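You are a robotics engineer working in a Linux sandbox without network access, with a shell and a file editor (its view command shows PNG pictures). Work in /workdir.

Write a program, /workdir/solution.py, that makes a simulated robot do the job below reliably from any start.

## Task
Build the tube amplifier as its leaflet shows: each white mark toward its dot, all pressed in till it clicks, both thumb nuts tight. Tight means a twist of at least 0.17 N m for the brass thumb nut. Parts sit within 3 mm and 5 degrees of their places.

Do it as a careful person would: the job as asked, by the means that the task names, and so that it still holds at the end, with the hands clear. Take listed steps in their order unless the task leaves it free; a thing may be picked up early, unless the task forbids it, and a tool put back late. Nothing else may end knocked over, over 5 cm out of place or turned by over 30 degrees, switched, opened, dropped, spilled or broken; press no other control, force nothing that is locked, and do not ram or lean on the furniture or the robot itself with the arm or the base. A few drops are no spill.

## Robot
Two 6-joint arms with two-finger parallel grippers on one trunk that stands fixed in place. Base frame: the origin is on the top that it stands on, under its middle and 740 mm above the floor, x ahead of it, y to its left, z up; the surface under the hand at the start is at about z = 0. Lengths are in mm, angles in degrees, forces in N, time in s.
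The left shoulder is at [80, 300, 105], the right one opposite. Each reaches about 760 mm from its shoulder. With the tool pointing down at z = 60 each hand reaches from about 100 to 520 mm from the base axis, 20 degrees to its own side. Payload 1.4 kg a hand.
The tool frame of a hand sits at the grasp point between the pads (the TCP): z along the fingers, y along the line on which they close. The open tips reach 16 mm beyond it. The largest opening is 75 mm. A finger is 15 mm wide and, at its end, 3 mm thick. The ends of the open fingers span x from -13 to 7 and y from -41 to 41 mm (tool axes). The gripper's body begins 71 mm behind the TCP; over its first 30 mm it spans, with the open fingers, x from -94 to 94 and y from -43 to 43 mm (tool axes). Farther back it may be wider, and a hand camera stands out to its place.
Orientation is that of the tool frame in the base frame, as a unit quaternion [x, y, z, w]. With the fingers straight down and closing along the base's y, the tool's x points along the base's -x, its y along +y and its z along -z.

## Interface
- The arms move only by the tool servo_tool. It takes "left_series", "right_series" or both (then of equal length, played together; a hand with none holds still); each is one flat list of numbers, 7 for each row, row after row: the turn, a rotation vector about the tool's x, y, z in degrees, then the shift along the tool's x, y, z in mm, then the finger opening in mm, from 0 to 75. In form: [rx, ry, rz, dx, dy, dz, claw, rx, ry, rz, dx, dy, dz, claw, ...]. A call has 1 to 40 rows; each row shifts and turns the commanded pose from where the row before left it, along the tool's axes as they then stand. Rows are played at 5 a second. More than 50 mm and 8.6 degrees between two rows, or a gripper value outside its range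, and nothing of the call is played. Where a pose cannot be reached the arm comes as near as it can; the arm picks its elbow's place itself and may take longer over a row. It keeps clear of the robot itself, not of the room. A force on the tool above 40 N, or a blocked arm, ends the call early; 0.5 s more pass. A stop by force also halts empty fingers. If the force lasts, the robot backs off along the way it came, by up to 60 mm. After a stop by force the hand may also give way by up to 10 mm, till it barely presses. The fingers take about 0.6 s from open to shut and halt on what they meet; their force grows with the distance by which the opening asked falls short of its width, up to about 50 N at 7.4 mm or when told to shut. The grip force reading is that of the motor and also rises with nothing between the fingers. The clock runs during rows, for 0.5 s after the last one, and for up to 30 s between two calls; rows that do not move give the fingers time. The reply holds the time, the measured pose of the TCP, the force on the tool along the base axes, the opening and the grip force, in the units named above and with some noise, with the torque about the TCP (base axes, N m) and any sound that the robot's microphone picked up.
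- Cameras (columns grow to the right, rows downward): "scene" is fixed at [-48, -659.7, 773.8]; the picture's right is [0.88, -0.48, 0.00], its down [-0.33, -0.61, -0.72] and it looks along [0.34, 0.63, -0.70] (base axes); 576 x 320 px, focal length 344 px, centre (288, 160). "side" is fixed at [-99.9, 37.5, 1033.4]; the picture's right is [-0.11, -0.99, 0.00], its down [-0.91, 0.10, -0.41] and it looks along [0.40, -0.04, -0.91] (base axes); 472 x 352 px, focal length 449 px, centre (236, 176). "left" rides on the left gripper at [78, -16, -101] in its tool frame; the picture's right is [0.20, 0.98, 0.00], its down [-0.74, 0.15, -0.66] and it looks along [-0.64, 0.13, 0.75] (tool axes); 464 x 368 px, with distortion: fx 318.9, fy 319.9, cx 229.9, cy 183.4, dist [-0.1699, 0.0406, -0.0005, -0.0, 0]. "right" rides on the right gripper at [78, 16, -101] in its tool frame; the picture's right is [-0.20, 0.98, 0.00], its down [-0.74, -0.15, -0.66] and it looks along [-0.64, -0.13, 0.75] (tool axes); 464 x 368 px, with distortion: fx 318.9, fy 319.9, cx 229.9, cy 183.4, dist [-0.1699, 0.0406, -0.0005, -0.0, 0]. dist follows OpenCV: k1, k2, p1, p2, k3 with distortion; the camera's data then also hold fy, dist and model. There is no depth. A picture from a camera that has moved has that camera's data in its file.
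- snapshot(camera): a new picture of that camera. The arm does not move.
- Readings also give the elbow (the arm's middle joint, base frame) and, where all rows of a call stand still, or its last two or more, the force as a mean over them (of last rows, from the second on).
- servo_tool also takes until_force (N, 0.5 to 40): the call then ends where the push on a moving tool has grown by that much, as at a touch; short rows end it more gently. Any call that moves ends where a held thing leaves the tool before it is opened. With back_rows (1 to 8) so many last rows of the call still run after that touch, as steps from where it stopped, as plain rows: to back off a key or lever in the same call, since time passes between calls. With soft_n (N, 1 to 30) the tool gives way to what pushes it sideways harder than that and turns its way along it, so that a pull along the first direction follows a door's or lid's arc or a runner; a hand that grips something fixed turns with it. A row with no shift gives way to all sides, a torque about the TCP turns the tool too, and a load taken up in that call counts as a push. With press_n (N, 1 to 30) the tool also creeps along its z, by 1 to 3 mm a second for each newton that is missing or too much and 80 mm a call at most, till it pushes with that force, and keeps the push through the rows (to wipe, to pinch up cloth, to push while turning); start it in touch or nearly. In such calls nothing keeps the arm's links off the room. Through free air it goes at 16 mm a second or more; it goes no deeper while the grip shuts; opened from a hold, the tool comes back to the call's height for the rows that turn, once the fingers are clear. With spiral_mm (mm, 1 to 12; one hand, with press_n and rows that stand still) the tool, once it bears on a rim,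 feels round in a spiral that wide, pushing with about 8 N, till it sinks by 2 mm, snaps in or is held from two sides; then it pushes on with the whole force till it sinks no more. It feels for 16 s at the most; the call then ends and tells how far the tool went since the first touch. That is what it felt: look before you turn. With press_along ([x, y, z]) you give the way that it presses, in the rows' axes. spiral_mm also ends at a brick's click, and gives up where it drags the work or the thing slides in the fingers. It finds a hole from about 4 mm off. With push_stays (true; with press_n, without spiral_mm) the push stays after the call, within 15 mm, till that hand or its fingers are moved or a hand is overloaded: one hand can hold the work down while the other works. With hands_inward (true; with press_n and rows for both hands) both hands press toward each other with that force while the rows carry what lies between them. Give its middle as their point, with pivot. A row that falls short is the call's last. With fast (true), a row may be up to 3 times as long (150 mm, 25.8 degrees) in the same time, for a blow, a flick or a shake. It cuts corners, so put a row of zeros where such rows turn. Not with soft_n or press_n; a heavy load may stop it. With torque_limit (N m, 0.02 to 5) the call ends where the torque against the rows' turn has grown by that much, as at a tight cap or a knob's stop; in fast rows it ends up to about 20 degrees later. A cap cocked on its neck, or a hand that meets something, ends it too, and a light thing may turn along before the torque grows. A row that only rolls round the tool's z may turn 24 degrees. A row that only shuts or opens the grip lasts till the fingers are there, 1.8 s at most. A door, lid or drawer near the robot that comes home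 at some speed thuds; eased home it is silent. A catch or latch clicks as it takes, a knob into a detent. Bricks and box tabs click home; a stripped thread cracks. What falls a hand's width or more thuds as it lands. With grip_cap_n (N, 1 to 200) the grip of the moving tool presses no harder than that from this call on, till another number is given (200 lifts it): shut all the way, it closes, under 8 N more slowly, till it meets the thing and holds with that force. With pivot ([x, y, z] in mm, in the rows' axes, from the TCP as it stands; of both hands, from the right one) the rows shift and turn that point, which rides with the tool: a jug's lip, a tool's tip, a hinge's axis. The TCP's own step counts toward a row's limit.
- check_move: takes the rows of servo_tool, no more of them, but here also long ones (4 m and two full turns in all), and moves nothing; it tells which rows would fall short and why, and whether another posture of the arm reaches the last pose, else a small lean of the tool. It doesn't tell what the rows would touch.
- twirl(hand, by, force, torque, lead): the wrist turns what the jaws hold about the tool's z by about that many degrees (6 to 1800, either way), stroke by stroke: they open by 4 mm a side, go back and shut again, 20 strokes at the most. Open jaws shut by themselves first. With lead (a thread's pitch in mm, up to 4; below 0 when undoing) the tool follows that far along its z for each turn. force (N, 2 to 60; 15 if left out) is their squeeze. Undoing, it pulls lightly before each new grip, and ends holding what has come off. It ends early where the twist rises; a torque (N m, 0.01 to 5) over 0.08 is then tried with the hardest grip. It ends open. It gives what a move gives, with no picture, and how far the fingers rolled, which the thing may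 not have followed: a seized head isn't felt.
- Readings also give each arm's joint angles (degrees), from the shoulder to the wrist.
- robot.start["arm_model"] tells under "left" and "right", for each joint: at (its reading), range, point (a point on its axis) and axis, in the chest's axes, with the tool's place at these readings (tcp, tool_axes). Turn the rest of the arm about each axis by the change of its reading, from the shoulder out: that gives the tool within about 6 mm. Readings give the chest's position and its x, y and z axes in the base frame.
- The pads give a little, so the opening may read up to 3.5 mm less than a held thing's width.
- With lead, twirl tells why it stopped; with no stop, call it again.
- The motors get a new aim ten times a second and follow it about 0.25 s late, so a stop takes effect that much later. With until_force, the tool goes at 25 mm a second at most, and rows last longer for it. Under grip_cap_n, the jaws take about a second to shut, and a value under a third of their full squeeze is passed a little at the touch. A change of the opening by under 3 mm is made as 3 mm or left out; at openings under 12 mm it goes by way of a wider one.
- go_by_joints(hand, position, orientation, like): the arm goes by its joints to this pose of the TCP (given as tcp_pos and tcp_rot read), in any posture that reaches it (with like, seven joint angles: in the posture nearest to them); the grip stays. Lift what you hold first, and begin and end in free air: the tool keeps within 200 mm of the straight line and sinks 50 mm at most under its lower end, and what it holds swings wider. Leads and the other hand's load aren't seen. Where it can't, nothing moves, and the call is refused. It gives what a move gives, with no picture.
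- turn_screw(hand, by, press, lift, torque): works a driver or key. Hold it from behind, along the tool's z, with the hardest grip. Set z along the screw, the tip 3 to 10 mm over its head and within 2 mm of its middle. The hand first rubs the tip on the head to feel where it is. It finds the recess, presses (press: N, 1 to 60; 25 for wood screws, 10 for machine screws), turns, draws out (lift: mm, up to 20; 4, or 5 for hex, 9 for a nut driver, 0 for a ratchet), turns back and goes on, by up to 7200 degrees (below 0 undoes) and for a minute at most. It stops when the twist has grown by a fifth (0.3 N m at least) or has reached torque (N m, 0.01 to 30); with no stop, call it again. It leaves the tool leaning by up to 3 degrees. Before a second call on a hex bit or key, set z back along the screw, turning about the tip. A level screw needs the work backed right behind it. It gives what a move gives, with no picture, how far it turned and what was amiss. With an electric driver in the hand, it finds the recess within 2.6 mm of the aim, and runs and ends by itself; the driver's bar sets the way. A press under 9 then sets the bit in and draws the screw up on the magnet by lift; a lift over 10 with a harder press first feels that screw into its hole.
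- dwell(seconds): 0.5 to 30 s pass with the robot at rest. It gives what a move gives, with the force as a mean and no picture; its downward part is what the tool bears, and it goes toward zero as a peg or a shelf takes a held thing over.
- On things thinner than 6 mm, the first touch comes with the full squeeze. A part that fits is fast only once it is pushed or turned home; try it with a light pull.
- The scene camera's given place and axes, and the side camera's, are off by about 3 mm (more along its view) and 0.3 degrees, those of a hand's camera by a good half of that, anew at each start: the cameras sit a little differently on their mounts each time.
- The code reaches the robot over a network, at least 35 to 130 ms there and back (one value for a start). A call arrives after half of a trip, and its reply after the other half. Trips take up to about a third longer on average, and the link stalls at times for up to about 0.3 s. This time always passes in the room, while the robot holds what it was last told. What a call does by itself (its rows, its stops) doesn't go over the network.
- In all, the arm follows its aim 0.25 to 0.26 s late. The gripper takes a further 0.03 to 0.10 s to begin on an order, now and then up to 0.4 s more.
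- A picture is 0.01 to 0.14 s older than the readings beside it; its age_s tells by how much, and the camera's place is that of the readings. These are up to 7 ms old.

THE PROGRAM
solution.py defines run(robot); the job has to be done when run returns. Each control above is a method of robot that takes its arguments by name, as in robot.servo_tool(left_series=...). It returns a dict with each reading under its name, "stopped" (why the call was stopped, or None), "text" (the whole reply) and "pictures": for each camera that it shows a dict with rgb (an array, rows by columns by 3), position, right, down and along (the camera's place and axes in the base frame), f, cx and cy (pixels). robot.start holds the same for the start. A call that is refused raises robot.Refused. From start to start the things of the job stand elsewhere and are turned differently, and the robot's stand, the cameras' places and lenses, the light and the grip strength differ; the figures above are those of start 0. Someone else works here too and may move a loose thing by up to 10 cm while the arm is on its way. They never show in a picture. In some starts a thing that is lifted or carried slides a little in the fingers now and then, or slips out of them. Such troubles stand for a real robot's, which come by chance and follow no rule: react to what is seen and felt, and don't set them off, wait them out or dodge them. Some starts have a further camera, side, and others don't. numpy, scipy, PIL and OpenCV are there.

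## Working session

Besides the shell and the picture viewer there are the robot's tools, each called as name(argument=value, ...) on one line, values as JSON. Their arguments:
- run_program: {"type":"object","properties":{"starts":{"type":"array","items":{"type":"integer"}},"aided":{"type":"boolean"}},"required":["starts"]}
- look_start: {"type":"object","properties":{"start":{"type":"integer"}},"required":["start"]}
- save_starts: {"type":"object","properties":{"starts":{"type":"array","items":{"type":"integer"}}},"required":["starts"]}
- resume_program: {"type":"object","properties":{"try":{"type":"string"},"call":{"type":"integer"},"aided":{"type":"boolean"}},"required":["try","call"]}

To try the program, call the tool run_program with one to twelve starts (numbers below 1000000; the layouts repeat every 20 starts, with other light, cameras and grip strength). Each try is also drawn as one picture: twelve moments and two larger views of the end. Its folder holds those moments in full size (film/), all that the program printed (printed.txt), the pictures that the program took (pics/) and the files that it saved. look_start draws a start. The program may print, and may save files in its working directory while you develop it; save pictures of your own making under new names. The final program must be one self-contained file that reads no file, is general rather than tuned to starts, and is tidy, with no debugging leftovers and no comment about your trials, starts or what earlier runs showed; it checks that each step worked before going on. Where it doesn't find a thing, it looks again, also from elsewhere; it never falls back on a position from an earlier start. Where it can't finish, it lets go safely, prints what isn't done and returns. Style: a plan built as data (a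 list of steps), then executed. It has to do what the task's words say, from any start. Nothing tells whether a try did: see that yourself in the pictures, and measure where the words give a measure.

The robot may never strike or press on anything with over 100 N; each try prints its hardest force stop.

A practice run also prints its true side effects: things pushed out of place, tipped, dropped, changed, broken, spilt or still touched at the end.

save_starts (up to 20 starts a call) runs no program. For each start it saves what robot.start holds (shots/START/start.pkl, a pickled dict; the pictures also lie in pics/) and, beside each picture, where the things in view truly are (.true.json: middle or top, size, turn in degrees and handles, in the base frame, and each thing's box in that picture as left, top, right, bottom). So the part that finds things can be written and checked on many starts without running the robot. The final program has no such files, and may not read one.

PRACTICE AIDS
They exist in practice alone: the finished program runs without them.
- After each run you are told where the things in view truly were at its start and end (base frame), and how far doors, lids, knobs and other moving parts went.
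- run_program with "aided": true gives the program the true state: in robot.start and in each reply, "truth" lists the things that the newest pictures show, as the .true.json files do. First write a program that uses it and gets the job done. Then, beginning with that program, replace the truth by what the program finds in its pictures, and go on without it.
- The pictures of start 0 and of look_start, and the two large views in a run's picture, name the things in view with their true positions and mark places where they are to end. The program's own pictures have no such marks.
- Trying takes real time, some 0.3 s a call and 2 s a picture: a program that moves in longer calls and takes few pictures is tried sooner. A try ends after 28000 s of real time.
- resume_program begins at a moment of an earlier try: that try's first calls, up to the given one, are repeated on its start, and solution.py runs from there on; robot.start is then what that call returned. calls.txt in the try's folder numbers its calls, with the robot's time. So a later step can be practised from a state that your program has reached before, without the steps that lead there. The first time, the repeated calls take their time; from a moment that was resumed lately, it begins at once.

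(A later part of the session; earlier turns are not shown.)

```bash
cd /workdir; cat src/i_guard.py src/j_nuts.py dev/slots.py dev/y2.py dev/y3.py dev/y4.py dev/hooks.py
```

```text
# ---------------------------------------------------------------- the guard bar

def stud_outline(eye):
    """The edges of a post, from the top of its stud."""
    axis, shoulder = np.zeros(2), POST_Z - STUD_Z
    return np.vstack([flanks(eye, axis, POST_R, -45, shoulder - 2, 2.0), near_rim(eye, UP * shoulder, POST_R, 130, 1.5),
                      flanks(eye, axis, STUD_R - 0.1, shoulder + 1, -2, 1.2),
                      far_rim(eye, np.zeros(3), STUD_R - 0.9, 80, 0.8)])


def end_outline(eye):
    """The edges of the bar's half that lies toward the eye, from the hole at that end."""
    side, (hole, _) = np.sign(eye[1]), BAR.holes[-2]
    shape = BAR.body(eye)
    lower = stroke((-BAR.radius, side * BAR.length, 0.2), (BAR.radius, side * BAR.length, 0.2))
    return np.vstack([shape[shape[:, 1] * side > 20], lower]) - [0, side * hole, 0, 0, 0, 0]


def end_of(arm):
    """The frame of the bar's hole on an arm's side, and of the post for it."""
    return frame((0, arm.side * POSTS[0][1], 0))


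class Guard(Hands):
    """Lays the guard bar on its posts, with a hand at each end."""

    def together(self, goals, step=12.0, rest=0):
        """Takes both hands to true poses at once."""
        aims = {arm: arm.as_read(goal) for arm, goal in goals.items()}
        count = max(len(between(arm.aim, aim, step, 4.0)) for arm, aim in aims.items())
        self.link.play({arm: [nudged(arm.aim, gap(arm.aim, aim) * (i + 1) / count) for i in range(count)]
                        for arm, aim in aims.items()}, rest)

    def nudge_bar(self, steps, rest=0):
        """Commands the bar through steps about its middle, each from where it is now."""
        middle = frame(np.mean([(arm.pose @ arm.hold)[:3, 3] for arm in self.arms.values()], 0))
        self.link.play({arm: [nudged(middle, step) @ inverse(middle) @ arm.aim for step in steps]
                        for arm in self.arms.values()}, rest)

    def bar_misses(self, homes):
        """How far each hole lies from its home."""
        return np.array([gap(homes[arm], arm.pose @ arm.hold @ end_of(arm)) for arm in self.arms.values()])

    def bar_step(self, misses):
        """The step about the bar's middle that makes up for the misses of its two holes."""
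        along, (left, right) = self.chassis[:3, 1], misses[:, :3]
        swing = np.degrees(np.cross(along, left - right) / (2 * POSTS[0][1]))
        return -np.r_[(left + right) / 2, swing + along * (misses[:, 3:].mean(0) @ along)]

    def sight_end(self, arm, view, pose, doubt):
        """The bar as an arm's picture has it, fitted at that arm's end."""
        end = end_of(arm)
        fit = fit_outline(view, pose @ end, end_outline, doubt * np.array([1, 1, 1, 0.4, 0.4, 0.4]),
                          (12, 8, 5, 3, 2))
        say('  end', arm.name, view.n, fit.count, round(fit.support, 2), gap(pose @ end, fit.pose))
        return fit.pose @ inverse(end) if fit.support > 0.55 and fit.count > 30 else None

    def pick_bar(self, bar):
        if abs(wrap(yaw_of(bar.pose) - yaw_of(self.chassis))) > 90:
            bar.pose = bar.pose @ upright((0, 0, 0), 180)
        seen = {arm: bar.pose for arm in self.arms.values()}

        def over(arm, rise):
            grasp = frame((0, 78 * arm.side, rise)) @ grasp_of(BAR, -90 * arm.side, 30)
            return upright(seen[arm][:3, 3], yaw_of(seen[arm])) @ grasp @ frame((0, -arm.middle, 0))

        for arm in seen:
            arm.claw = 62.0
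            self.travel(arm, over(arm, 40))
        for rise in (18, 0):
            for arm in seen:
                seen[arm] = self.sight_end(arm, arm.look(), seen[arm], 3.0)
                if seen[arm] is None:
                    self.miss(bar)
                    raise Trouble("the guard bar is not where it was")
            self.together({arm: over(arm, rise) for arm in seen}, 8.0, 1)
        for arm in seen:
            arm.settle(over(arm, 0), 1.0, 3)
            arm.claw = 0.0
        self.link.play({arm: [] for arm in seen}, 4)
        for arm in seen:
            arm.part, arm.hold = bar, inverse(arm.pose) @ seen[arm]
        self.nudge_bar([np.r_[0, 0, rise, 0, 0, 0] for rise in range(5, 41, 5)])
        self.sight_bar()

    def sight_bar(self):
        views = {}
        for arm in self.arms.values():
            view = views[arm] = arm.look()
            pose = self.sight_end(arm, view, view.tool @ arm.hold, 2.0)
            if pose is None or abs(arm.opening - BAR.width) > 3:
                raise Trouble("the guard bar is not in the %s hand" % arm.name)
            arm.hold = inverse(view.tool) @ pose
        return views

    def sight_stud(self, view, post, pillars):
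        """A post's pose at its shoulder as a picture has it, near a known one; or None."""
        stud = post @ frame(UP * (STUD_Z - POST_Z))
        fit = max((fit_outline(view, shifted(stud, aside * view.pose[:3, 0]), stud_outline,
                               [2, 2, 0.7, 0.2, 0.2, 0.1], (8, 5, 3, 2), pillars, prior=stud)
                   for aside in (0, 2.5, -2.5, 5, -5)), key=lambda fit: fit.count)
        say('  post', view.hand, view.n, fit.count, round(fit.support, 2), gap(stud, fit.pose))
        return fit.pose @ frame(UP * (POST_Z - STUD_Z)) if fit.support > 0.6 else None

    def sight_posts(self, homes):
        """Brings up to date where the bar's holes belong."""
        for arm, view in self.sight_bar().items():
            x, y, z = (view.tool @ arm.hold @ end_of(arm))[:3, 3]
            post = self.sight_stud(view, homes[arm], [(x, y, BAR.radius - 1, z, z + BAR.height)])
            homes[arm] = homes[arm] if post is None else post

    def bar_to(self, homes, offset, step=12.0):
        self.together({arm: home @ frame(offset) @ inverse(arm.hold @ end_of(arm))
                       for arm, home in homes.items()}, step, 1)

    def settle_bar(self, homes, rise, within=0.7, tries=4):
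        for _ in range(tries):
            misses = self.bar_misses(homes) - [0, 0, rise, 0, 0, 0]
            say('  misses', misses.ravel())
            if np.abs(misses[:, :3]).max() < within:
                break
            self.nudge_bar([0.7 * self.bar_step(misses)])

    def lower_bar(self, homes):
        """Lets the bar down in small steps, keeping its holes over their homes. Tells if it got there."""
        for asked in np.arange(13, -4, -2.0):
            misses = self.bar_misses(homes)
            if misses[:, 2].max() > asked + 8:
                break
            self.nudge_bar([self.bar_step(misses * [0.6, 0.6, 0, 0, 0, 0] + [0, 0, 2, 0, 0, 0])])
            say('  down', asked, self.bar_misses(homes).ravel(), *[arm.read('contact_force') for arm in homes])
        self.sight_bar()
        return self.bar_misses(homes)[:, 2].max() < 3

    def fit_bar(self):
        bar, = self.loose(BAR)
        self.pick_bar(bar)
        save_state(self, 'bar picked')
        homes = {arm: self.on_chassis(0, 0, POST_Z) @ end_of(arm) for arm in self.arms.values()}
        self.nudge_bar([np.r_[0, 0, rise, 0, 0, 0] for rise in range(12, 85, 12)])
        self.bar_to(homes, (-100, 0, 24))
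        self.bar_to(homes, (-37, 0, 19))
        self.sight_posts(homes)
        self.bar_to(homes, (0, 0, 19), 6.0)
        for x, y in ((0, 0), (0, 0), (0, 1.5), (0, -1.5), (1.5, 0), (-1.5, 0), (0, 3), (0, -3)):
            self.sight_posts(homes)
            targets = {arm: home @ frame((x, y, 0)) for arm, home in homes.items()}
            self.settle_bar(targets, 15)
            if self.lower_bar(targets):
                break
            self.nudge_bar([self.bar_step(self.bar_misses(homes) - [0, 0, 20, 0, 0, 0]) * share
                            for share in (0.25, 0.5, 0.75, 1.0)], 1)
        else:
            raise Trouble("the guard bar does not go on its posts")
        for arm in homes:
            arm.claw, arm.part, arm.hold = 60.0, None, None
        self.link.play({arm: [] for arm in homes}, 3)
        bar.pose, bar.fitted = self.on_chassis(0, 0, POST_Z), True
        self.together({arm: shifted(arm.pose, UP * 25) for arm in homes}, 8.0, 1)
        for arm in homes:
            arm.look()


# ---------------------------------------------------------------- the thumb nuts

# The twist in N m at which a nut counts as tight, well over the 0.17 that is asked for.
TIGHT = 0.26


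class Builder(Guard):
    """Screws the thumb nuts on. The wrist can't stand over a post, so it swings round it."""

    def sweep(self, arm, hand):
        """The yaws, clockwise, through which an arm can swing a hand whose pose goes by its yaw."""
        yaws = [yaw for yaw in range(150, -151, -5) if arm.chain.reaches(hand(yaw), 3.0)]
        if len(yaws) < 12 or yaws[0] - yaws[-1] > 5 * len(yaws):
            raise Trouble("the %s hand has no room to turn a nut" % arm.name)
        return yaws

    def swing(self, arm, hand, yaws, **options):
        """Swings the hand round the nut, keeping what its aim is off the first pose."""
        off = gap(arm.as_read(hand(yaws[0])), arm.aim)
        steps = np.linspace(yaws[0], yaws[-1], int(abs(yaws[0] - yaws[-1]) / 8.2) + 2)
        arm.play([nudged(arm.as_read(hand(yaw)), off) for yaw in steps[1:]], **options)

    def start_nut(self, arm, slot):
        """Sets the held nut on its stud and turns it till a light pull shows that the thread has caught."""
        def hand(yaw, rise):
            spin = yaw - yaw_of(inverse(arm.hold))
            return post @ upright((x, y, BAR.height + rise), spin) @ inverse(arm.hold)

        post, x, y = self.on_chassis(*slot.place, POST_Z), 0, 0
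        yaws = self.sweep(arm, lambda yaw: hand(yaw, 16))
        self.travel(arm, hand(yaws[3], 25))
        for x, y, _ in TRIES:
            for rise in (16, 10):
                view = arm.look()
                self.sight_held(arm, view)
                bar = (*post[:2, 3], BAR.radius - 1, post[2, 3], post[2, 3] + BAR.height)
                seen = self.sight_stud(view, post, [bar, Part(NUT, view.tool @ arm.hold).pillar])
                post = post if seen is None else seen
                arm.move(hand(yaws[0], rise), step=6)
                arm.settle(hand(yaws[0], rise), 1.0, 3)
            self.lower(arm, hand(yaws[0], 0) @ arm.hold, 5.0)
            self.swing(arm, lambda yaw: hand(yaw, 6), yaws)
            low = arm.pose[2, 3]
            arm.nudge(UP * 11, step=4)
            say('  pulled', arm.pose[2, 3] - low, arm.read('contact_force'))
            if arm.pose[2, 3] - low < 2.5:
                arm.nudge(UP * -7, step=4)
                return
            arm.move(hand(yaws[-1], 16), step=4)
            self.swing(arm, lambda yaw: hand(yaw, 16), yaws[::-1])
        raise Trouble("the %s does not catch" % slot)

    def tighten(self, arm, nut, slot):
        """Turns a nut that has caught, stroke by stroke, till it is down and resists."""
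        def hand(yaw):
            place = upright(nut.place, yaw_of(self.chassis))
            return place @ grasp_of(NUT, yaw, lean) @ frame((0, -arm.middle, 0))

        lean, seat = lean_of(arm.pose), self.on_chassis(*slot.place, slot.seat)[2, 3]
        yaws, resisted = self.sweep(arm, hand), 0
        for stroke_ in range(45):
            arm.fingers(NUT.width + 16, 2)
            now = yaw_of(arm.pose) - yaw_of(self.chassis)
            arm.move(hand(now), step=5)
            self.swing(arm, hand, [now, yaws[0]], rest=1)
            if not self.sight_part(arm, nut, 5):
                raise Trouble("the %s is not on its stud" % slot)
            say('  nut', stroke_, gap(self.on_chassis(*slot.place, slot.seat), nut.pose)[:3], nut_truth(nut.place))
            if resisted >= 2 and nut.place[2] < seat + 2:
                return
            arm.settle(hand(yaws[0]), 1.5, 2)
            arm.fingers(0, 3)
            try:
                self.swing(arm, hand, yaws, torque_limit=TIGHT)
                resisted = 0
            except Stopped as stop:
                resisted += 1
                say('  stop', stop, yaws[0] - yaw_of(arm.pose) + yaw_of(self.chassis))
            say('  turned', arm.read('wrist_torque') * 100, arm.read('contact_force'), self.link.sounds)
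        raise Trouble("the %s does not get tight" % slot)

    def hand_over(self, nut):
        """Sets a nut down in front of the chassis, where both arms reach it."""
        arm = self.arm_for(nut.place)
        spots = [self.on_chassis(-150, y, MAT_Z - DECK_Z) for y in (0, 45, -45)]
        spot = max(spots, key=lambda spot: min(40, clearance(spot[None, :3, 3] + UP * 5, self.blocks(nut)[1:])))
        _, grasp, goal = self.choose_grasp(arm, nut, spot, 30)
        self.pick(arm, nut, grasp)
        self.set_down(arm, goal)

    def fit_nut(self, slot):
        home = self.on_chassis(*slot.place, slot.seat)
        nut = min(self.loose(NUT), key=lambda part: np.linalg.norm(part.place - home[:3, 3]))
        if np.sign(slot.place[1]) * carry(inverse(self.chassis), nut.place)[1] < -100:
            self.hand_over(nut)
        arm = self.arm_for(home[:3, 3])
        _, grasp, _ = self.choose_grasp(arm, nut, home, 20, 28)
        self.pick(arm, nut, grasp)
        self.start_nut(arm, slot)
        nut.pose, nut.fitted, arm.part, arm.hold = upright((arm.pose @ arm.hold)[:3, 3]), True, None, None
        save_state(self, 'caught')
        self.tighten(arm, nut, slot)
        arm.move(within_reach(arm, arm.pose[:3, 3] + UP * 25, yaw_of(arm.pose), lean_of(arm.pose)), step=8)


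SLOTS = ([Slot(TRANSFORMER, SOCKETS[i], SOCKET_Z, 14.4) for i in (0, 3)] + [Slot(CAPACITOR, SOCKETS[i], SOCKET_Z, 14.4) for i in (2, 1)]
  + [Slot(POWER_TUBE, SOCKETS[4], SOCKET_Z, 14.4), Slot(RECTIFIER, SOCKETS[5], SOCKET_Z, 14.4), Slot(POWER_TUBE, SOCKETS[6], SOCKET_Z, 14.4)]
  + [Slot(SMALL_TUBE, COLLARS[i], 0, 12.1, 5) for i in (2, 0, 1)] + [Slot(SHIELD, COLLARS[i], FLANGE_Z, 12.1, 36, False) for i in (0, 1, 2)]
  + [Slot(KNOB, SHAFTS[i], 1, 14.3) for i in (1, 0)])
def run(robot):
    b = Hands(robot); first = 0
    if robot.start['t'] > 0:
        run_, call, first = map(int, open('/workdir/dev/resume.txt').read().split()); load_state(b, run_, call)
    else:
        b.calibrate(); say(b.chassis[:3, 3], yaw_of(b.chassis), *[a.chain.errors for a in b.arms.values()])
    for i, slot in list(enumerate(SLOTS))[first:]:
        for attempt in range(3):
            try:
                b.gather(); save_state(b, i); b.fit(slot); break
            except Trouble as e:
                say('TROUBLE', e)
                for a in b.arms.values():
                    if a.part or a.opening < 5:
                        a.look(); robot.snapshot(camera='scene'); a.nudge(UP * 30); a.look(); return
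    for a in b.arms.values(): b.park(a)
    save_state(b, 15)
def run(robot):
    b = Guard(robot)
    run_, call, first = map(int, open('/workdir/dev/resume.txt').read().split()); load_state(b, run_, call)
    if b.lacking(BAR):
        a = b.arms['left']; b.take_stock([b.look_at(a, b.on_chassis(-150, 40, -30)[:3, 3])], BAR, [21.0]); b.park(a)
    b.fit_bar()
    save_state(b, 'bar done')
    for a in b.arms.values(): b.park(a)
    save_state(b, 'parked')
def run(robot):
    b = Builder(robot)
    run_, call, first = map(int, open('/workdir/dev/resume.txt').read().split()); load_state(b, run_, call)
    for i in (1, 0):
        b.fit_nut(Slot(NUT, POSTS[i], 119, 7)); save_state(b, 'nut')
    for a in b.arms.values(): b.park(a)


# ---- development only
import pickle as _pickle, sys as _sys, time as _time, os as _os
np.set_printoptions(suppress=True, linewidth=220, precision=1)
_LOG = []; _JOINTS = []
_OUT = [None]; _R = [None]
def say(*a):
    if _OUT[0] is None: _OUT[0] = open('out.txt', 'w')
    print('[%d]' % _R[0].n, *a, file=_OUT[0], flush=True)
class _Robot:
    def __init__(s, r): s.r = r; s.start = r.start; s.Refused = r.Refused; s.n = 0; s.truth = r.start.get('truth'); s.calls = open('io.txt', 'w')
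    def __getattr__(s, name):
        f = getattr(s.r, name)
        def call(**k):
            try: r = f(**k)
            except s.Refused as e: print('REFUSED', name, e, file=s.calls, flush=True); raise
            s.n += 1
            if r.get('truth'): s.truth = r['truth']
            hs = [h for h in HANDS if h + '_series' in k or k.get('hand') == h]
            extra = [l for l in r['text'].split('\n') if not l.startswith(('left_', 'right_', 'chest', 't:', 'taken', 'left joints', 'right joints'))]
            for h in hs if name != 'check_move' else []:
                print(s.n, r['t'], name[:5], h, len(k.get(h + '_series', [])) // 7, {a: (np.round(np.array(b, float), 2).tolist()) for a, b in k.items() if 'series' not in a and a != 'hand'}, r[h + '_tcp_pos'], 'F', r[h + '_contact_force'], 'M', r[h + '_wrist_torque'], 'g', r[h + '_opening'], r[h + '_finger_force'], *extra, file=s.calls, flush=True)
            if not hs or name == 'check_move': print(s.n, name, k.get('camera', ''), *extra, file=s.calls, flush=True)
            return r
        return call
_look = Arm.look
def _look2(s):
    v = _look(s); v.n = _R[0].n
    b = _B[0]
    _LOG.append(dict(n=v.n, hand=v.hand, joints=v.joints, opening=v.opening, reading=v.reading, mount=v.mount, pose=v.pose.copy(), rgb=cv2.imencode('.png', v.rgb)[1], truth=_R[0].truth, notes=dict(chassis=b and b.chassis, hold=s.hold, held=s.part and s.part.kind.name, parts=b and [(p.kind.name, p.pose.copy(), p.fitted) for p in b.parts], where=_sys._getframe(1).f_code.co_name + '<' + _sys._getframe(2).f_code.co_name)))
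    v.log = _LOG[-1]['notes']
    return v
Arm.look = _look2
_play = Link.play
def _play2(s, aims, rest=0, **o):
    try: _play(s, aims, rest, **o)
    finally:
        for a, poses in aims.items():
            _JOINTS.append((_R[0].n, a.name, [p.copy() for p in poses], a.aim.copy(), a.joints, a.reading, a.part and a.part.kind.name, _sys._getframe(3).f_code.co_name))
Link.play = _play2
_B = [None]; _init = Bench.__init__
def _init2(s, r): _B[0] = s; _init(s, r)
Bench.__init__ = _init2
def _state(b):
    ix = lambda p: p and b.parts.index(p)
    return dict(bench={k: v for k, v in vars(b).items() if k not in ('link', 'arms', 'parts', 'missed')}, parts=[dict(vars(p), kind=p.kind.name) for p in b.parts],
                arms={h: dict(aim=a.aim, claw=a.claw, lens=a.lens, hold=a.hold, more=dict(taken=a.taken, middle=a.middle, misplaced=a.misplaced), part=ix(a.part), errors=a.chain.errors) for h, a in b.arms.items()})
def save_state(b, tag=''):
    _os.makedirs('state', exist_ok=True); _pickle.dump(_state(b), open('state/%d.pkl' % _R[0].n, 'wb')); say('== state', tag)
def load_state(b, run, call):
    import glob
    S = _pickle.load(open(glob.glob('/workdir/runs/%03d_*/state/%d.pkl' % (run, call))[0], 'rb')); _R[0].n = call
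    K = {k.name: k for k in globals().values() if isinstance(k, Kind)}
    vars(b).update(S['bench']); b.parts = [Part(**{k: v for k, v in dict(p, kind=K[p['kind']]).items() if k in Part.__dataclass_fields__}) for p in S['parts']]
    for h, a in b.arms.items():
        d = S['arms'][h]; vars(a).update(d.get('more', {})); a.aim, a.claw, a.lens, a.hold, a.chain.errors = d['aim'], d['claw'], d['lens'], d['hold'], d['errors']; a.part = None if d['part'] is None else b.parts[d['part']]
        if 'misplaced' not in d['more']:
            n = np.array([78, -16 * a.side, -101]); e = a.lens[:3, 3] - n; a.chain.errors[15:18] += e; a.lens[:3, 3] = n; a.misplaced = e * [-1, 1, -1]
_run = run
def run(robot):
    t0 = _time.time(); r = _R[0] = _Robot(robot)
    if 'left' not in r.start.get('pictures', {}) or 'right' not in r.start['pictures']:
        r.start = dict(r.start, pictures=_pickle.load(open('/workdir/shots/8/start.pkl', 'rb'))['pictures'])
    try: _run(r)
    finally:
        _pickle.dump(_LOG, open('log.pkl', 'wb')); _pickle.dump(_JOINTS, open('joints.pkl', 'wb')); _pickle.dump(robot.start.get('truth'), open('truth0.pkl', 'wb')); say('real', round(_time.time() - t0), 'cpu', round(_time.process_time()))
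def nut_truth(c):
    ts = [t for t in _R[0].truth or [] if 'nut' in t['name'] and np.linalg.norm(np.array(t['centre']) - c) < 30]
    return ts and (ts[0]['centre'], ts[0]['yaw'], ts[0]['foot_top_z'])
```

```bash
cd /workdir; cat dev/dv.py dev/sub.py p
```

```text
import pickle, glob, sys, time
from lib import *
import lib; lib.say=lambda *a:None
np.set_printoptions(suppress=True,linewidth=220,precision=2)
PIC=dict(f=318.9,fy=319.9,cx=229.9,cy=183.4,dist=[-0.1699,0.0406,-0.0005,0,0],right=[1,0,0],down=[0,1,0],along=[0,0,1],position=[0,0,0])
def rundir(n): return sorted(glob.glob('/workdir/runs/%03d_start%s'%(n if isinstance(n,tuple) else (int(n),'*'))))[0]
def pk(n,f): return pickle.load(open(rundir(n)+'/'+f+'.pkl','rb'))
def mkview(l):
    v=View(dict(PIC,rgb=l['rgb'] if l['rgb'].ndim==3 else cv2.imdecode(l['rgb'],1)))
    for k in('n','hand','joints','opening','reading','mount','pose','truth','notes'): setattr(v,k,l[k])
    return v
def load(n): return {l['n']:mkview(l) for l in pickle.load(open(rundir(n)+'/log.pkl','rb'))}
def big(v,s=2): return cv2.resize(np.ascontiguousarray(v.rgb[::-1,::-1,::-1]),None,fx=s,fy=s,interpolation=cv2.INTER_CUBIC)
def dots(im,px,col=(0,255,255),r=1):
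    s=im.shape[1]/464
    for u in px: cv2.circle(im,(int(((463.5-u[0])*s-.5)*16),int(((367.5-u[1])*s-.5)*16)),int(16*r),col,-1,cv2.LINE_AA,4)
    return im
def label(im,t): cv2.putText(im,str(t),(3,14),0,.5,(0,255,255),1); return im
def sheet(ims,cols,out='/workdir/v/a.png'):
    H=max(i.shape[0] for i in ims); W=max(i.shape[1] for i in ims)
    ims=[cv2.copyMakeBorder(i,0,H-i.shape[0],0,W-i.shape[1],0) for i in ims]
    while len(ims)%cols: ims.append(ims[0]*0)
    cv2.imwrite(out,np.vstack([np.hstack(ims[r:r+cols]) for r in range(0,len(ims),cols)]))
class FakeRobot:
    Refused=KeyError
    def __init__(s,n=0): s.start=pickle.load(open(f'/workdir/shots/{n}/start.pkl','rb'))
def shape_fit(items, outline, p0, free=None, reaches=(4,3,2,1.5,1.5), pose_spread=None, prior=None, verbose=True):
    """items: list of [view, pose, group]; outline(p, eye) -> Nx6 in thing frame; p0 dict. pose_spread: 6 sigmas per group (None = fixed)."""
    from scipy.optimize import least_squares
    p=dict(p0); free=list(free or p0); groups=sorted({it[2] for it in items}) if pose_spread is not None else []
    x=np.r_[[p[k] for k in free],np.zeros(6*len(groups))]; x0=x.copy()
    def unpack(x): return dict(p,**dict(zip(free,x))),{g:x[len(free)+6*i:len(free)+6*i+6] for i,g in enumerate(groups)}
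    def shape(q,d,it):
        P=nudged(it[1],d[it[2]]) if groups else it[1]
        s=outline(q,carry(inverse(P),it[0].eye)); return carry(P,s[:,:3]),s[:,3:]@P[:3,:3].T
    for reach in reaches:
        q,d=unpack(x); obs=[]
        for it in items:
            v=it[0]; pts,tan=shape(q,d,it); seen=v.shows(v.pixels(pts))
            if len(it)>3: seen&=~hidden(v.eye,pts,it[3])
            f,nrm,st=v.edges(pts,tan,reach); obs.append((f,nrm,np.clip(st-.3,0,1)*seen,pts))
        def res(x,raw=False):
            q,d=unpack(x); out=[]
            for it,(f,nrm,w,p0_) in zip(items,obs):
                pts=shape(q,d,it)[0]
                if len(pts)!=len(f): pts=p0_
                m=((it[0].pixels(pts)-f)*nrm).sum(1); c=.25*reach; out.append(m if raw else np.sign(m)*c*np.sqrt(np.log1p((m/c)**2)*w))
            if raw: return out
            pr=[(x[i]-x0[i])/(prior or {}).get(k,5) for i,k in enumerate(free)]
            return np.concatenate(out+[np.array(pr)*.3]+[d[g]/pose_spread*.3 for g in groups])
        r=least_squares(res,x,x_scale='jac',max_nfev=12); x=r.x
    q,d=unpack(x); raw=res(x,True); good=[(abs(m)<1)&(o[2]>.2) for m,o in zip(raw,obs)]
    cov=np.linalg.pinv(r.jac.T@r.jac)*.09
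    if verbose: print({k:(round(float(q[k]),2),round(float(np.sqrt(cov[i,i])),2)) for i,k in enumerate(free)},'rms %.2f'%np.sqrt(np.mean(np.concatenate([m[g] for m,g in zip(raw,good)])**2)),'good %.2f'%(sum(g.sum() for g in good)/sum(len(g) for g in good)))
    return q,d,[shape(q,d,it)[0] for it in items],good
def crop(v,pts,good=None,size=300,pad=1.25,txt=None):
    px=v.pixels(pts); c=(px.min(0)+px.max(0))/2; h=max(12,(px.max(0)-px.min(0)).max()*pad/2); s=size/2/h
    M=np.array([[-s,0,size/2+s*c[0]],[0,-s,size/2+s*c[1]]]); im=cv2.warpAffine(np.ascontiguousarray(v.rgb[...,::-1]),M,(size,size),flags=cv2.INTER_CUBIC)
    for i,u in enumerate(px@M[:,:2].T+M[:,2]):
        if good is not False: cv2.circle(im,(int(u[0]*16),int(u[1]*16)),20,(0,255,0) if good is None or good[i] else (255,0,255),-1,cv2.LINE_AA,4)
    return label(im,v.n if txt is None else txt)
def N(c,r,n,mid=0,half=180):
    t=np.radians(mid+half*(2*(np.arange(n)+.5)/n-1)); x,y=np.cos(t),np.sin(t); return np.c_[c[0]+r*x,c[1]+r*y,c[2]+0*t,-y,x,0*t]
def NR(e,c,r,n,half=80): return N(c,r,n,bearing(e[:2]-np.array(c[:2])),half)
def FR(e,c,r,n,half=80): return N(c,r,n,bearing(e[:2]-np.array(c[:2]))+180,half)
def L(a,b,n):
    a,b=np.array(a,float),np.array(b,float); return np.c_[a+(b-a)*((np.arange(n)+.5)/n)[:,None],np.tile((b-a)/np.linalg.norm(b-a),(n,1))]
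def FL(e,c,r,lo,hi,n):
    c=np.array(c[:2],float); t=e[:2]-c; h=np.degrees(np.arccos(min(1,r/np.linalg.norm(t)))); S=[np.r_[c,0]+turn(UP*(bearing(t)+s*h))[:,0]*r for s in(-1,1)]
    return np.vstack([L(s+UP*lo,s+UP*hi,n) for s in S])
def chassis_views(run,ns=None,covered=()):
    V=load(run); C=pickle.load(open(rundir(run)+'/cal.pkl','rb'))[0]; out=[]
    for n,v in V.items():
        if ns and n not in ns: continue
        f=find_chassis(v) if n<28 else fit_outline(v,C,lambda e:chassis_outline(e,covered),[2,2,1.5,.4,.4,.5],(8,5,3,2),(),(DOTS,white_dots(v)))
        if f and f.count>50: out.append([v,f.pose,n])
    return out
NOM={TRANSFORMER:[(420,348,17),(420,-333,22)],CAPACITOR:[(420,273,3),(420,-408,8)],POWER_TUBE:[(420,198,-11),(420,-258,-6)],RECTIFIER:[(345,-258,27)],SMALL_TUBE:[(345,198,0),(345,273,0),(345,-333,0)],SHIELD:[(265,273,0),(265,198,0),(265,-333,0)],KNOB:[(265,348,-25),(265,-408,-20)],NUT:[(265,-258,0),(205,-258,0)]}
def nominal(C): return [Part(k,C@upright([x-357,y+30,k.stands[0]-61],w)) for k,l in NOM.items() for x,y,w in l]
def survey(st,run=19):
    V=load((run,st)); B=Bench(FakeRobot(st)); C,E=pk((run,st),'cal2'); B.chassis=C
    for h,a in B.arms.items(): a.chain.errors=E[h]
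    for v in V.values(): B.arms[v.hand].place(v)
    return B,V
KN={k.name:k for k in KINDS}
def held_view(v,size=420,pad=1.5,draw=True):
    k=KN[v.notes['held']]; f=fit_held(v,k,v.notes['hold']); return crop(v,carry(f.pose,k.outline(carry(inverse(f.pose),v.eye))[:,:3]),None if draw else False,size,pad)
def bench_at(v,st=2,_c={}):
    if st not in _c: _c[st]=Hands(FakeRobot(st))
    B=_c[st]; B.chassis=v.notes['chassis']; B.parts=[Part(KN[k],p,fitted=f) for k,p,f in v.notes['parts'] if k in KN]
    for a in B.arms.values(): a.part=a.hold=None
    return B
def rel(v,slots):
    """held part and chassis from one picture -> offset of the part from its nearest slot"""
    B=bench_at(v); k=KN[v.notes['held']]; a=B.arms[v.hand]; a.part=Part(k,np.eye(4)); a.hold=v.notes['hold']
    f=fit_held(v,k,a.hold); S=B.sight_chassis(v); C=S@B.chassis
    s=min((s for s in slots if s.kind is k),key=lambda s:np.linalg.norm(carry(C,[*s.place,0])[:2]-f.place[:2]))
    return s,gap(upright([*s.place,s.seat]),inverse(C)@f.pose),gap(upright([*s.place,s.seat]),inverse(C)@v.tool@a.hold),f.merit,gap(B.chassis,C)
def inhand(v):
    return mkview(dict(n=v.n,hand=v.hand,joints=v.joints,opening=v.opening,reading=v.reading,mount=v.mount,pose=v.mount.copy(),truth=None,notes=v.notes,rgb=v.rgb))
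def seen_chassis(v):
    B=bench_at(v)
    if v.notes['held'] in KN: a=B.arms[v.hand]; a.part=Part(KN[v.notes['held']],np.eye(4)); a.hold=v.notes['hold']
    return B,B.sight_chassis(v)@B.chassis

def seated(kind,z,VV,SLOTS,cap=30,far=330):
    I=[]
    for v in VV:
        B=bench_at(v); C=None
        for s in SLOTS:
            if s.kind is not kind: continue
            P=B.chassis@upright([*s.place,z]); ps=[q for q in B.beneath(P) if q.fitted and q.kind is kind]
            if not ps: continue
            pil=B.pillars(ps[0])+([Part(KN[v.notes['held']],v.tool@v.notes['hold']).pillar] if v.notes['held'] else [])
            pts=carry(P,np.vstack([N((0,0,z_),kind.radius*.8,8) for z_ in(5,kind.height/2,kind.height)])[:,:3])
            if (v.shows(v.pixels(pts))&~hidden(v.eye,pts,pil)).mean()>.7 and np.linalg.norm(v.eye-P[:3,3])<far and abs(wrap(bearing(carry(inverse(P),v.eye))-180))<55:
                B,C=seen_chassis(v)
                if not np.allclose(C,B.chassis): I.append([v,C@upright([*s.place,z]),s.place,pil])
    return I[::max(1,len(I)//cap)]
def zoom(v,c,h=45,size=360,gain=1):
    u=v.pixels(c); s=size/2/h; M=np.array([[-s,0,size/2+s*u[0]],[0,-s,size/2+s*u[1]]]); im=cv2.warpAffine(np.ascontiguousarray(v.rgb[...,::-1]),M,(size,size),flags=cv2.INTER_CUBIC)
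    return label((255*(im/255.)**(1/gain)).astype(np.uint8),v.n)
def sub(f,a,b):
    f='/workdir/'+f; s=open(f).read(); assert s.count(a)>=1,(f,a); open(f,'w').write(s.replace(a,b))
def cut(f,a,b,new):
    f='/workdir/'+f; s=open(f).read(); i=s.index(a); j=s.index(b,i) if b else len(s); open(f,'w').write(s[:i]+new+s[j:])
#!/bin/bash
# run python from stdin with dev helpers
cd /workdir/dev; PYTHONPATH=$PYTHONPATH:/workdir/dev python3 -c "from dv import *; from sub import *; exec(sys.stdin.read())"
```

```bash
cd /workdir; sed -n 1,200p runs/029_start2/out.txt | cut -c1-200
```

```text
[694]   seen 1.0 [ 1.5  0.4 -0.6  0.   0.  -0. ]
[696]   seen 1.0 [ 1.4 -0.4 -0.8  0.   0.  -0. ]
[702]   held 702 1.0 [ 0.  -0.2  0.   0.   0.  -0. ]
[704]   held 704 0.9 [ 0.2 -0.2  0.1  0.   0.3 -0. ]
[704]   post right 704 27 0.84 [ 0.1 -1.3 -0.5  0.   0.   0. ]
[709]   held 709 0.93 [ 0.2 -0.2  0.1 -0.   0.3  0. ]
[709]   post right 709 22 0.88 [ 2.5  0.7 -0.   0.  -0.   0. ]
[714]   down 8.0 [ 0.1 -0.1 10.3  0.1 -0.1  0.2] [-0.8  1.   0.7]
[715]   down 5.5 [-0.6 -0.4  6.3 -0.1  0.4 -0. ] [0.  0.  0.3]
[716]   down 3.0 [-0.5 -0.1  5.1 -0.   0.1 -0. ] [ 0.9 -0.5  2.8]
[717]   down 0.5 [-0.2 -0.3  4.9  0.2 -0.3 -0.1] [1.1 0.6 4.6]
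[720]   pulled 0.3111171635593166 [-3.1 -3.4 -9. ]
[721] == state caught
[725]   nut 0 [3.8 2.3 4.6] ([356.0, -153.0, 192.0], 62.0, [185.0, 200.0])
[728]   turned [ 12. -19.   8.] [-3.5 -3.2 -0.3] []
[732]   nut 1 [3.5 2.2 4.4] []
[736]   turned [11.  1.  9.] [2.7 1.2 4.2] []
[740]   nut 2 [3.6 2.  4. ] []
[744]   turned [ 38. -30.  12.] [-5.2 -4.8 -0.2] []
[748]   nut 3 [3.4 2.4 3.9] []
[751]   turned [ 22. -19.   3.] [-3.  -3.5 -0.1] []
[755]   nut 4 [3.4 1.9 3.6] []
[759]   turned [9. 1. 5.] [-2.9 -2.8  0.7] []
[763]   nut 5 [3.4 2.7 3.1] ([356.0, -153.0, 191.0], -172.0, [183.0, 198.0])
[766]   turned [ 39. -35.  11.] [-5.2 -5.9  0.8] []
[770]   nut 6 [3.7 2.  2.7] []
[774]   turned [ 20. -23.   9.] [-4.  -4.7  0.8] []
[778]   nut 7 [3.5 2.1 2.4] []
[782]   turned [26. 12.  6.] [ 3.9 -0.2  0.3] []
[786]   nut 8 [3.5 2.  2.1] []
[790]   turned [23. -7.  1.] [-4.1 -3.2 -0.5] []
[794]   nut 9 [3.5 2.4 1.5] []
[798]   turned [18. -3.  6.] [-3.4 -3.6  0.4] []
[802]   nut 10 [3.4 2.5 1.3] []
[806]   turned [15. -5.  8.] [-1.5 -2.3  0.3] []
[810]   nut 11 [3.5 1.9 1.1] []
[814]   turned [ 6. -8.  1.] [-2.5 -0.8  0.2] []
[818]   nut 12 [4.  2.9 0.1] ([357.0, -153.0, 188.0], 77.0, [181.0, 196.0])
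[822]   turned [17.  9.  4.] [-2.  -3.7  1.6] []
[826]   nut 13 [ 3.8  2.5 -0.1] []
[830]   turned [ 33. -28.   5.] [-3.3 -5.  -0.2] []
[834]   nut 14 [ 3.9  2.7 -0.4] []
[838]   turned [ 29. -12.   7.] [-3.9 -3.5  0.3] []
[842]   nut 15 [ 3.7  3.4 -0.5] ([357.0, -153.0, 187.0], 119.0, [180.0, 195.0])
[846]   turned [ 22. -10.   2.] [-2.7 -3.3  0. ] []
[850]   nut 16 [ 4.   3.1 -1.1] []
[854]   turned [ 31. -20.   7.] [-3.7 -3.9 -0.8] []
[858]   nut 17 [ 3.8  3.  -1.3] ([357.0, -153.0, 187.0], -75.0, [179.0, 194.0])
[862]   stop stopped in row 15 (right hand): the torque grew by the amount asked; the commanded pose is now the measured one 115.83939329728213
[862]   turned [-2.  6. -6.] [3.1 2.  2.5] []
[866]   nut 18 [ 3.7  3.4 -1.5] ([357.0, -153.0, 186.0], 169.0, [179.0, 194.0])
[868]   stop stopped in row 3 (right hand): the torque grew by the amount asked; the commanded pose is now the measured one 6.1437161751093186
[868]   turned [ 6. -4. -4.] [-0.8  0.3  0.7] []
[872]   nut 19 [ 4.1  3.1 -1.6] ([357.0, -153.0, 186.0], 166.0, [179.0, 194.0])
[873] == state nut
[875]   seen 1.0 [ 0.   0.5 -0.5  0.   0.  -0. ]
[877]   seen 0.98 [ 0.2  0.5 -0.6  0.   0.  -0. ]
[882]   held 882 0.91 [ 0.4 -0.1  0.1 -0.1  0.2  0. ]
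[884]   held 884 0.97 [ 0.4  0.   0.2 -0.1  0.1  0. ]
[886]   down 9.8 [-0.8 -0.2 10.7  0.1  0.   0.4] [0.9 0.8 0.1]
[887]   down 7.3 [ 0.  -0.2  7.9  0.1  0.1  0.1] [-0.3  0.   0.6]
[888]   down 4.8 [0.3 0.5 4.6 0.1 0.1 0.1] [ 1.  -0.3 -0.1]
[889]   down 2.3 [-0.3  0.4  4.4 -0.1 -0.3 -0.2] [-1.3 -4.1  0.3]
[890]   down -0.2 [ 0.3  0.5  4.6  0.2 -0.3 -0.2] [0.6 0.  5.8]
[896]   seen 0.98 [-0.8 -2.9  0.3 -0.   0.  -0. ]
[898]   seen 1.0 [ 0.2 -2.2  0.3 -0.   0.  -0. ]
[905]   held 905 0.93 [-0.5  0.2 -0.3  0.  -0.1 -0. ]
[907]   held 907 0.86 [-0.2  0.4 -0.2 -0.  -0.6 -0. ]
[907]   post left 907 24 0.83 [ 0.7  0.8 -0.   0.1  0.  -0. ]
[911]   held 911 0.86 [-0.4  0.2 -0.2  0.   0.3 -0. ]
[911]   post left 911 20 0.62 [-1.2 -1.2 -0.2 -0.  -0.  -0. ]
[916]   down 8.1 [-0.7 -0.2  7.1  0.1  0.2  0.1] [-0.6  1.  -0.1]
[917]   down 5.6 [-0.1  0.7  6.2  0.   0.1  0.1] [ 1.  -0.8  1.4]
[918]   down 3.1 [-0.2  0.5  6.   0.1 -0.   0.2] [ 1.4 -1.4  3.5]
[919]   down 0.6 [-0.2  0.3  6.  -0.4 -0.3  0.1] [ 1.1 -1.3  4.9]
[922]   pulled 0.552009194832408 [-4.1  0.5 -6.3]
[923] == state caught
[927]   nut 0 [2.4 1.6 5.3] ([360.0, 98.0, 192.0], 109.0, [185.0, 200.0])
[931]   turned [-12. -40.   6.] [-7.7  0.8 -6.1] []
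[935]   nut 1 [1.7 1.2 5.2] ([360.0, 98.0, 192.0], -3.0, [184.0, 199.0])
[939]   turned [  8. -28.   5.] [-0.2 -2.2 -0.9] []
[943]   nut 2 [1.9 1.  4.9] ([360.0, 98.0, 192.0], -119.0, [184.0, 199.0])
[946]   turned [-6. -8.  7.] [-4.3 -0.7 -4.7] []
[950]   nut 3 [1.7 1.3 4.4] ([360.0, 98.0, 191.0], 132.0, [184.0, 199.0])
[953]   turned [ -5. -15.   4.] [-1.6  0.   0. ] []
[957]   nut 4 [1.9 1.3 4.3] ([360.0, 98.0, 191.0], 16.0, [183.0, 198.0])
[960]   turned [ -5. -15.   2.] [-0.7 -1.1 -0.4] []
[964]   nut 5 [1.9 1.5 4.1] ([360.0, 98.0, 191.0], -93.0, [183.0, 198.0])
[968]   turned [ 2. -9.  9.] [-5.7  0.  -4.9] []
[972]   nut 6 [1.9 1.1 3.4] ([360.0, 98.0, 190.0], 151.0, [183.0, 198.0])
[976]   turned [ -2. -37.   4.] [-6.2  0.7 -5.8] []
[980]   nut 7 [2.2 1.7 3.3] ([360.0, 98.0, 190.0], 42.0, [183.0, 198.0])
[984]   turned [-20. -35.   1.] [ 1.  -0.5  0.5] []
[988]   nut 8 [1.9 1.2 2.9] ([360.0, 98.0, 190.0], -75.0, [182.0, 197.0])
[992]   turned [ 10. -38.  10.] [-7.9  0.6 -5.7] []
[996]   nut 9 [2.1 1.6 2.3] ([360.0, 98.0, 189.0], 176.0, [182.0, 197.0])
[999]   turned [ -2. -25.   8.] [-6.7 -1.1 -3.9] []
[1003]   nut 10 [2.4 1.5 2.1] ([360.0, 98.0, 189.0], 61.0, [182.0, 197.0])
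[1006]   turned [ -2. -13.  11.] [-6.8  0.2 -5.3] []
[1010]   nut 11 [2.3 1.5 1.7] ([360.0, 98.0, 189.0], -48.0, [181.0, 196.0])
[1014]   turned [11. -4.  8.] [ 0.3 -2.9  0.7] []
[1018]   nut 12 [3.  2.7 1.5] ([360.0, 98.0, 188.0], -163.0, [181.0, 196.0])
[1022]   turned [ 17. -18.   9.] [ 1.6 -3.1  0.7] []
[1026]   nut 13 [2.7 2.4 1.3] ([360.0, 98.0, 188.0], 95.0, [181.0, 196.0])
[1030]   turned [ 10. -35.   6.] [-3.2 -3.1 -1.2] []
[1034]   nut 14 [2.6 1.8 0.8] ([360.0, 98.0, 188.0], -14.0, [180.0, 195.0])
[1038]   turned [11. -1.  6.] [-0.7 -2.2 -0.4] []
[1042]   nut 15 [2.4 1.8 0.4] ([360.0, 98.0, 188.0], -129.0, [180.0, 195.0])
[1046]   turned [ -4. -38.   3.] [-8.4 -0.1 -6.4] []
[1050]   nut 16 [2.6 1.8 0.3] ([360.0, 98.0, 187.0], 129.0, [180.0, 195.0])
[1054]   turned [-11. -41.   7.] [-6.3  0.9 -5.4] []
[1058]   nut 17 [2.3 1.8 0.2] ([360.0, 98.0, 187.0], 17.0, [179.0, 194.0])
[1062]   turned [-16. -44.   0.] [-7.6  1.1 -6.4] []
[1066]   nut 18 [ 2.6  2.1 -0.2] ([360.0, 98.0, 187.0], -85.0, [179.0, 194.0])
[1070]   stop stopped in row 15 (left hand): the torque grew by the amount asked; the commanded pose is now the measured one 110.46761580626325
[1070]   turned [  2.   3. -13.] [ 3.4 -0.4  2.5] []
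[1074]   nut 19 [ 2.7  2.2 -0.3] ([360.0, 98.0, 186.0], -177.0, [179.0, 194.0])
[1077]   stop stopped in row 2 (left hand): the torque grew by the amount asked; the commanded pose is now the measured one 2.3174562170048603
[1077]   turned [-13.  -9.  -6.] [-1.6  2.6 -0.7] []
[1081]   nut 20 [ 2.5  2.  -0.4] ([360.0, 98.0, 186.0], -177.0, [179.0, 194.0])
[1082] == state nut
[1084] real 1321 cpu 17
```

```bash
cd /workdir; awk '$1>=20 && $1<=60' runs/029_start2/io.txt | cut -c1-230; echo; awk '$1>=150 && $1<=180' runs/029_start2/io.txt | cut -c1-260 | head -5; head -3 runs/029_start2/io.txt | cut -c1-200
```

```text
693 847.8 servo right 10 {} [246.3, -250.3, 51.9] F [1.4, 0.1, 1.0] M [0.01, 0.04, 0.05] g 47.8 0.0
694 snapshot right
695 849.2 servo right 3 {} [262.4, -252.6, 44.1] F [-0.1, 1.1, 0.8] M [-0.03, 0.02, -0.03] g 47.8 0.0
```

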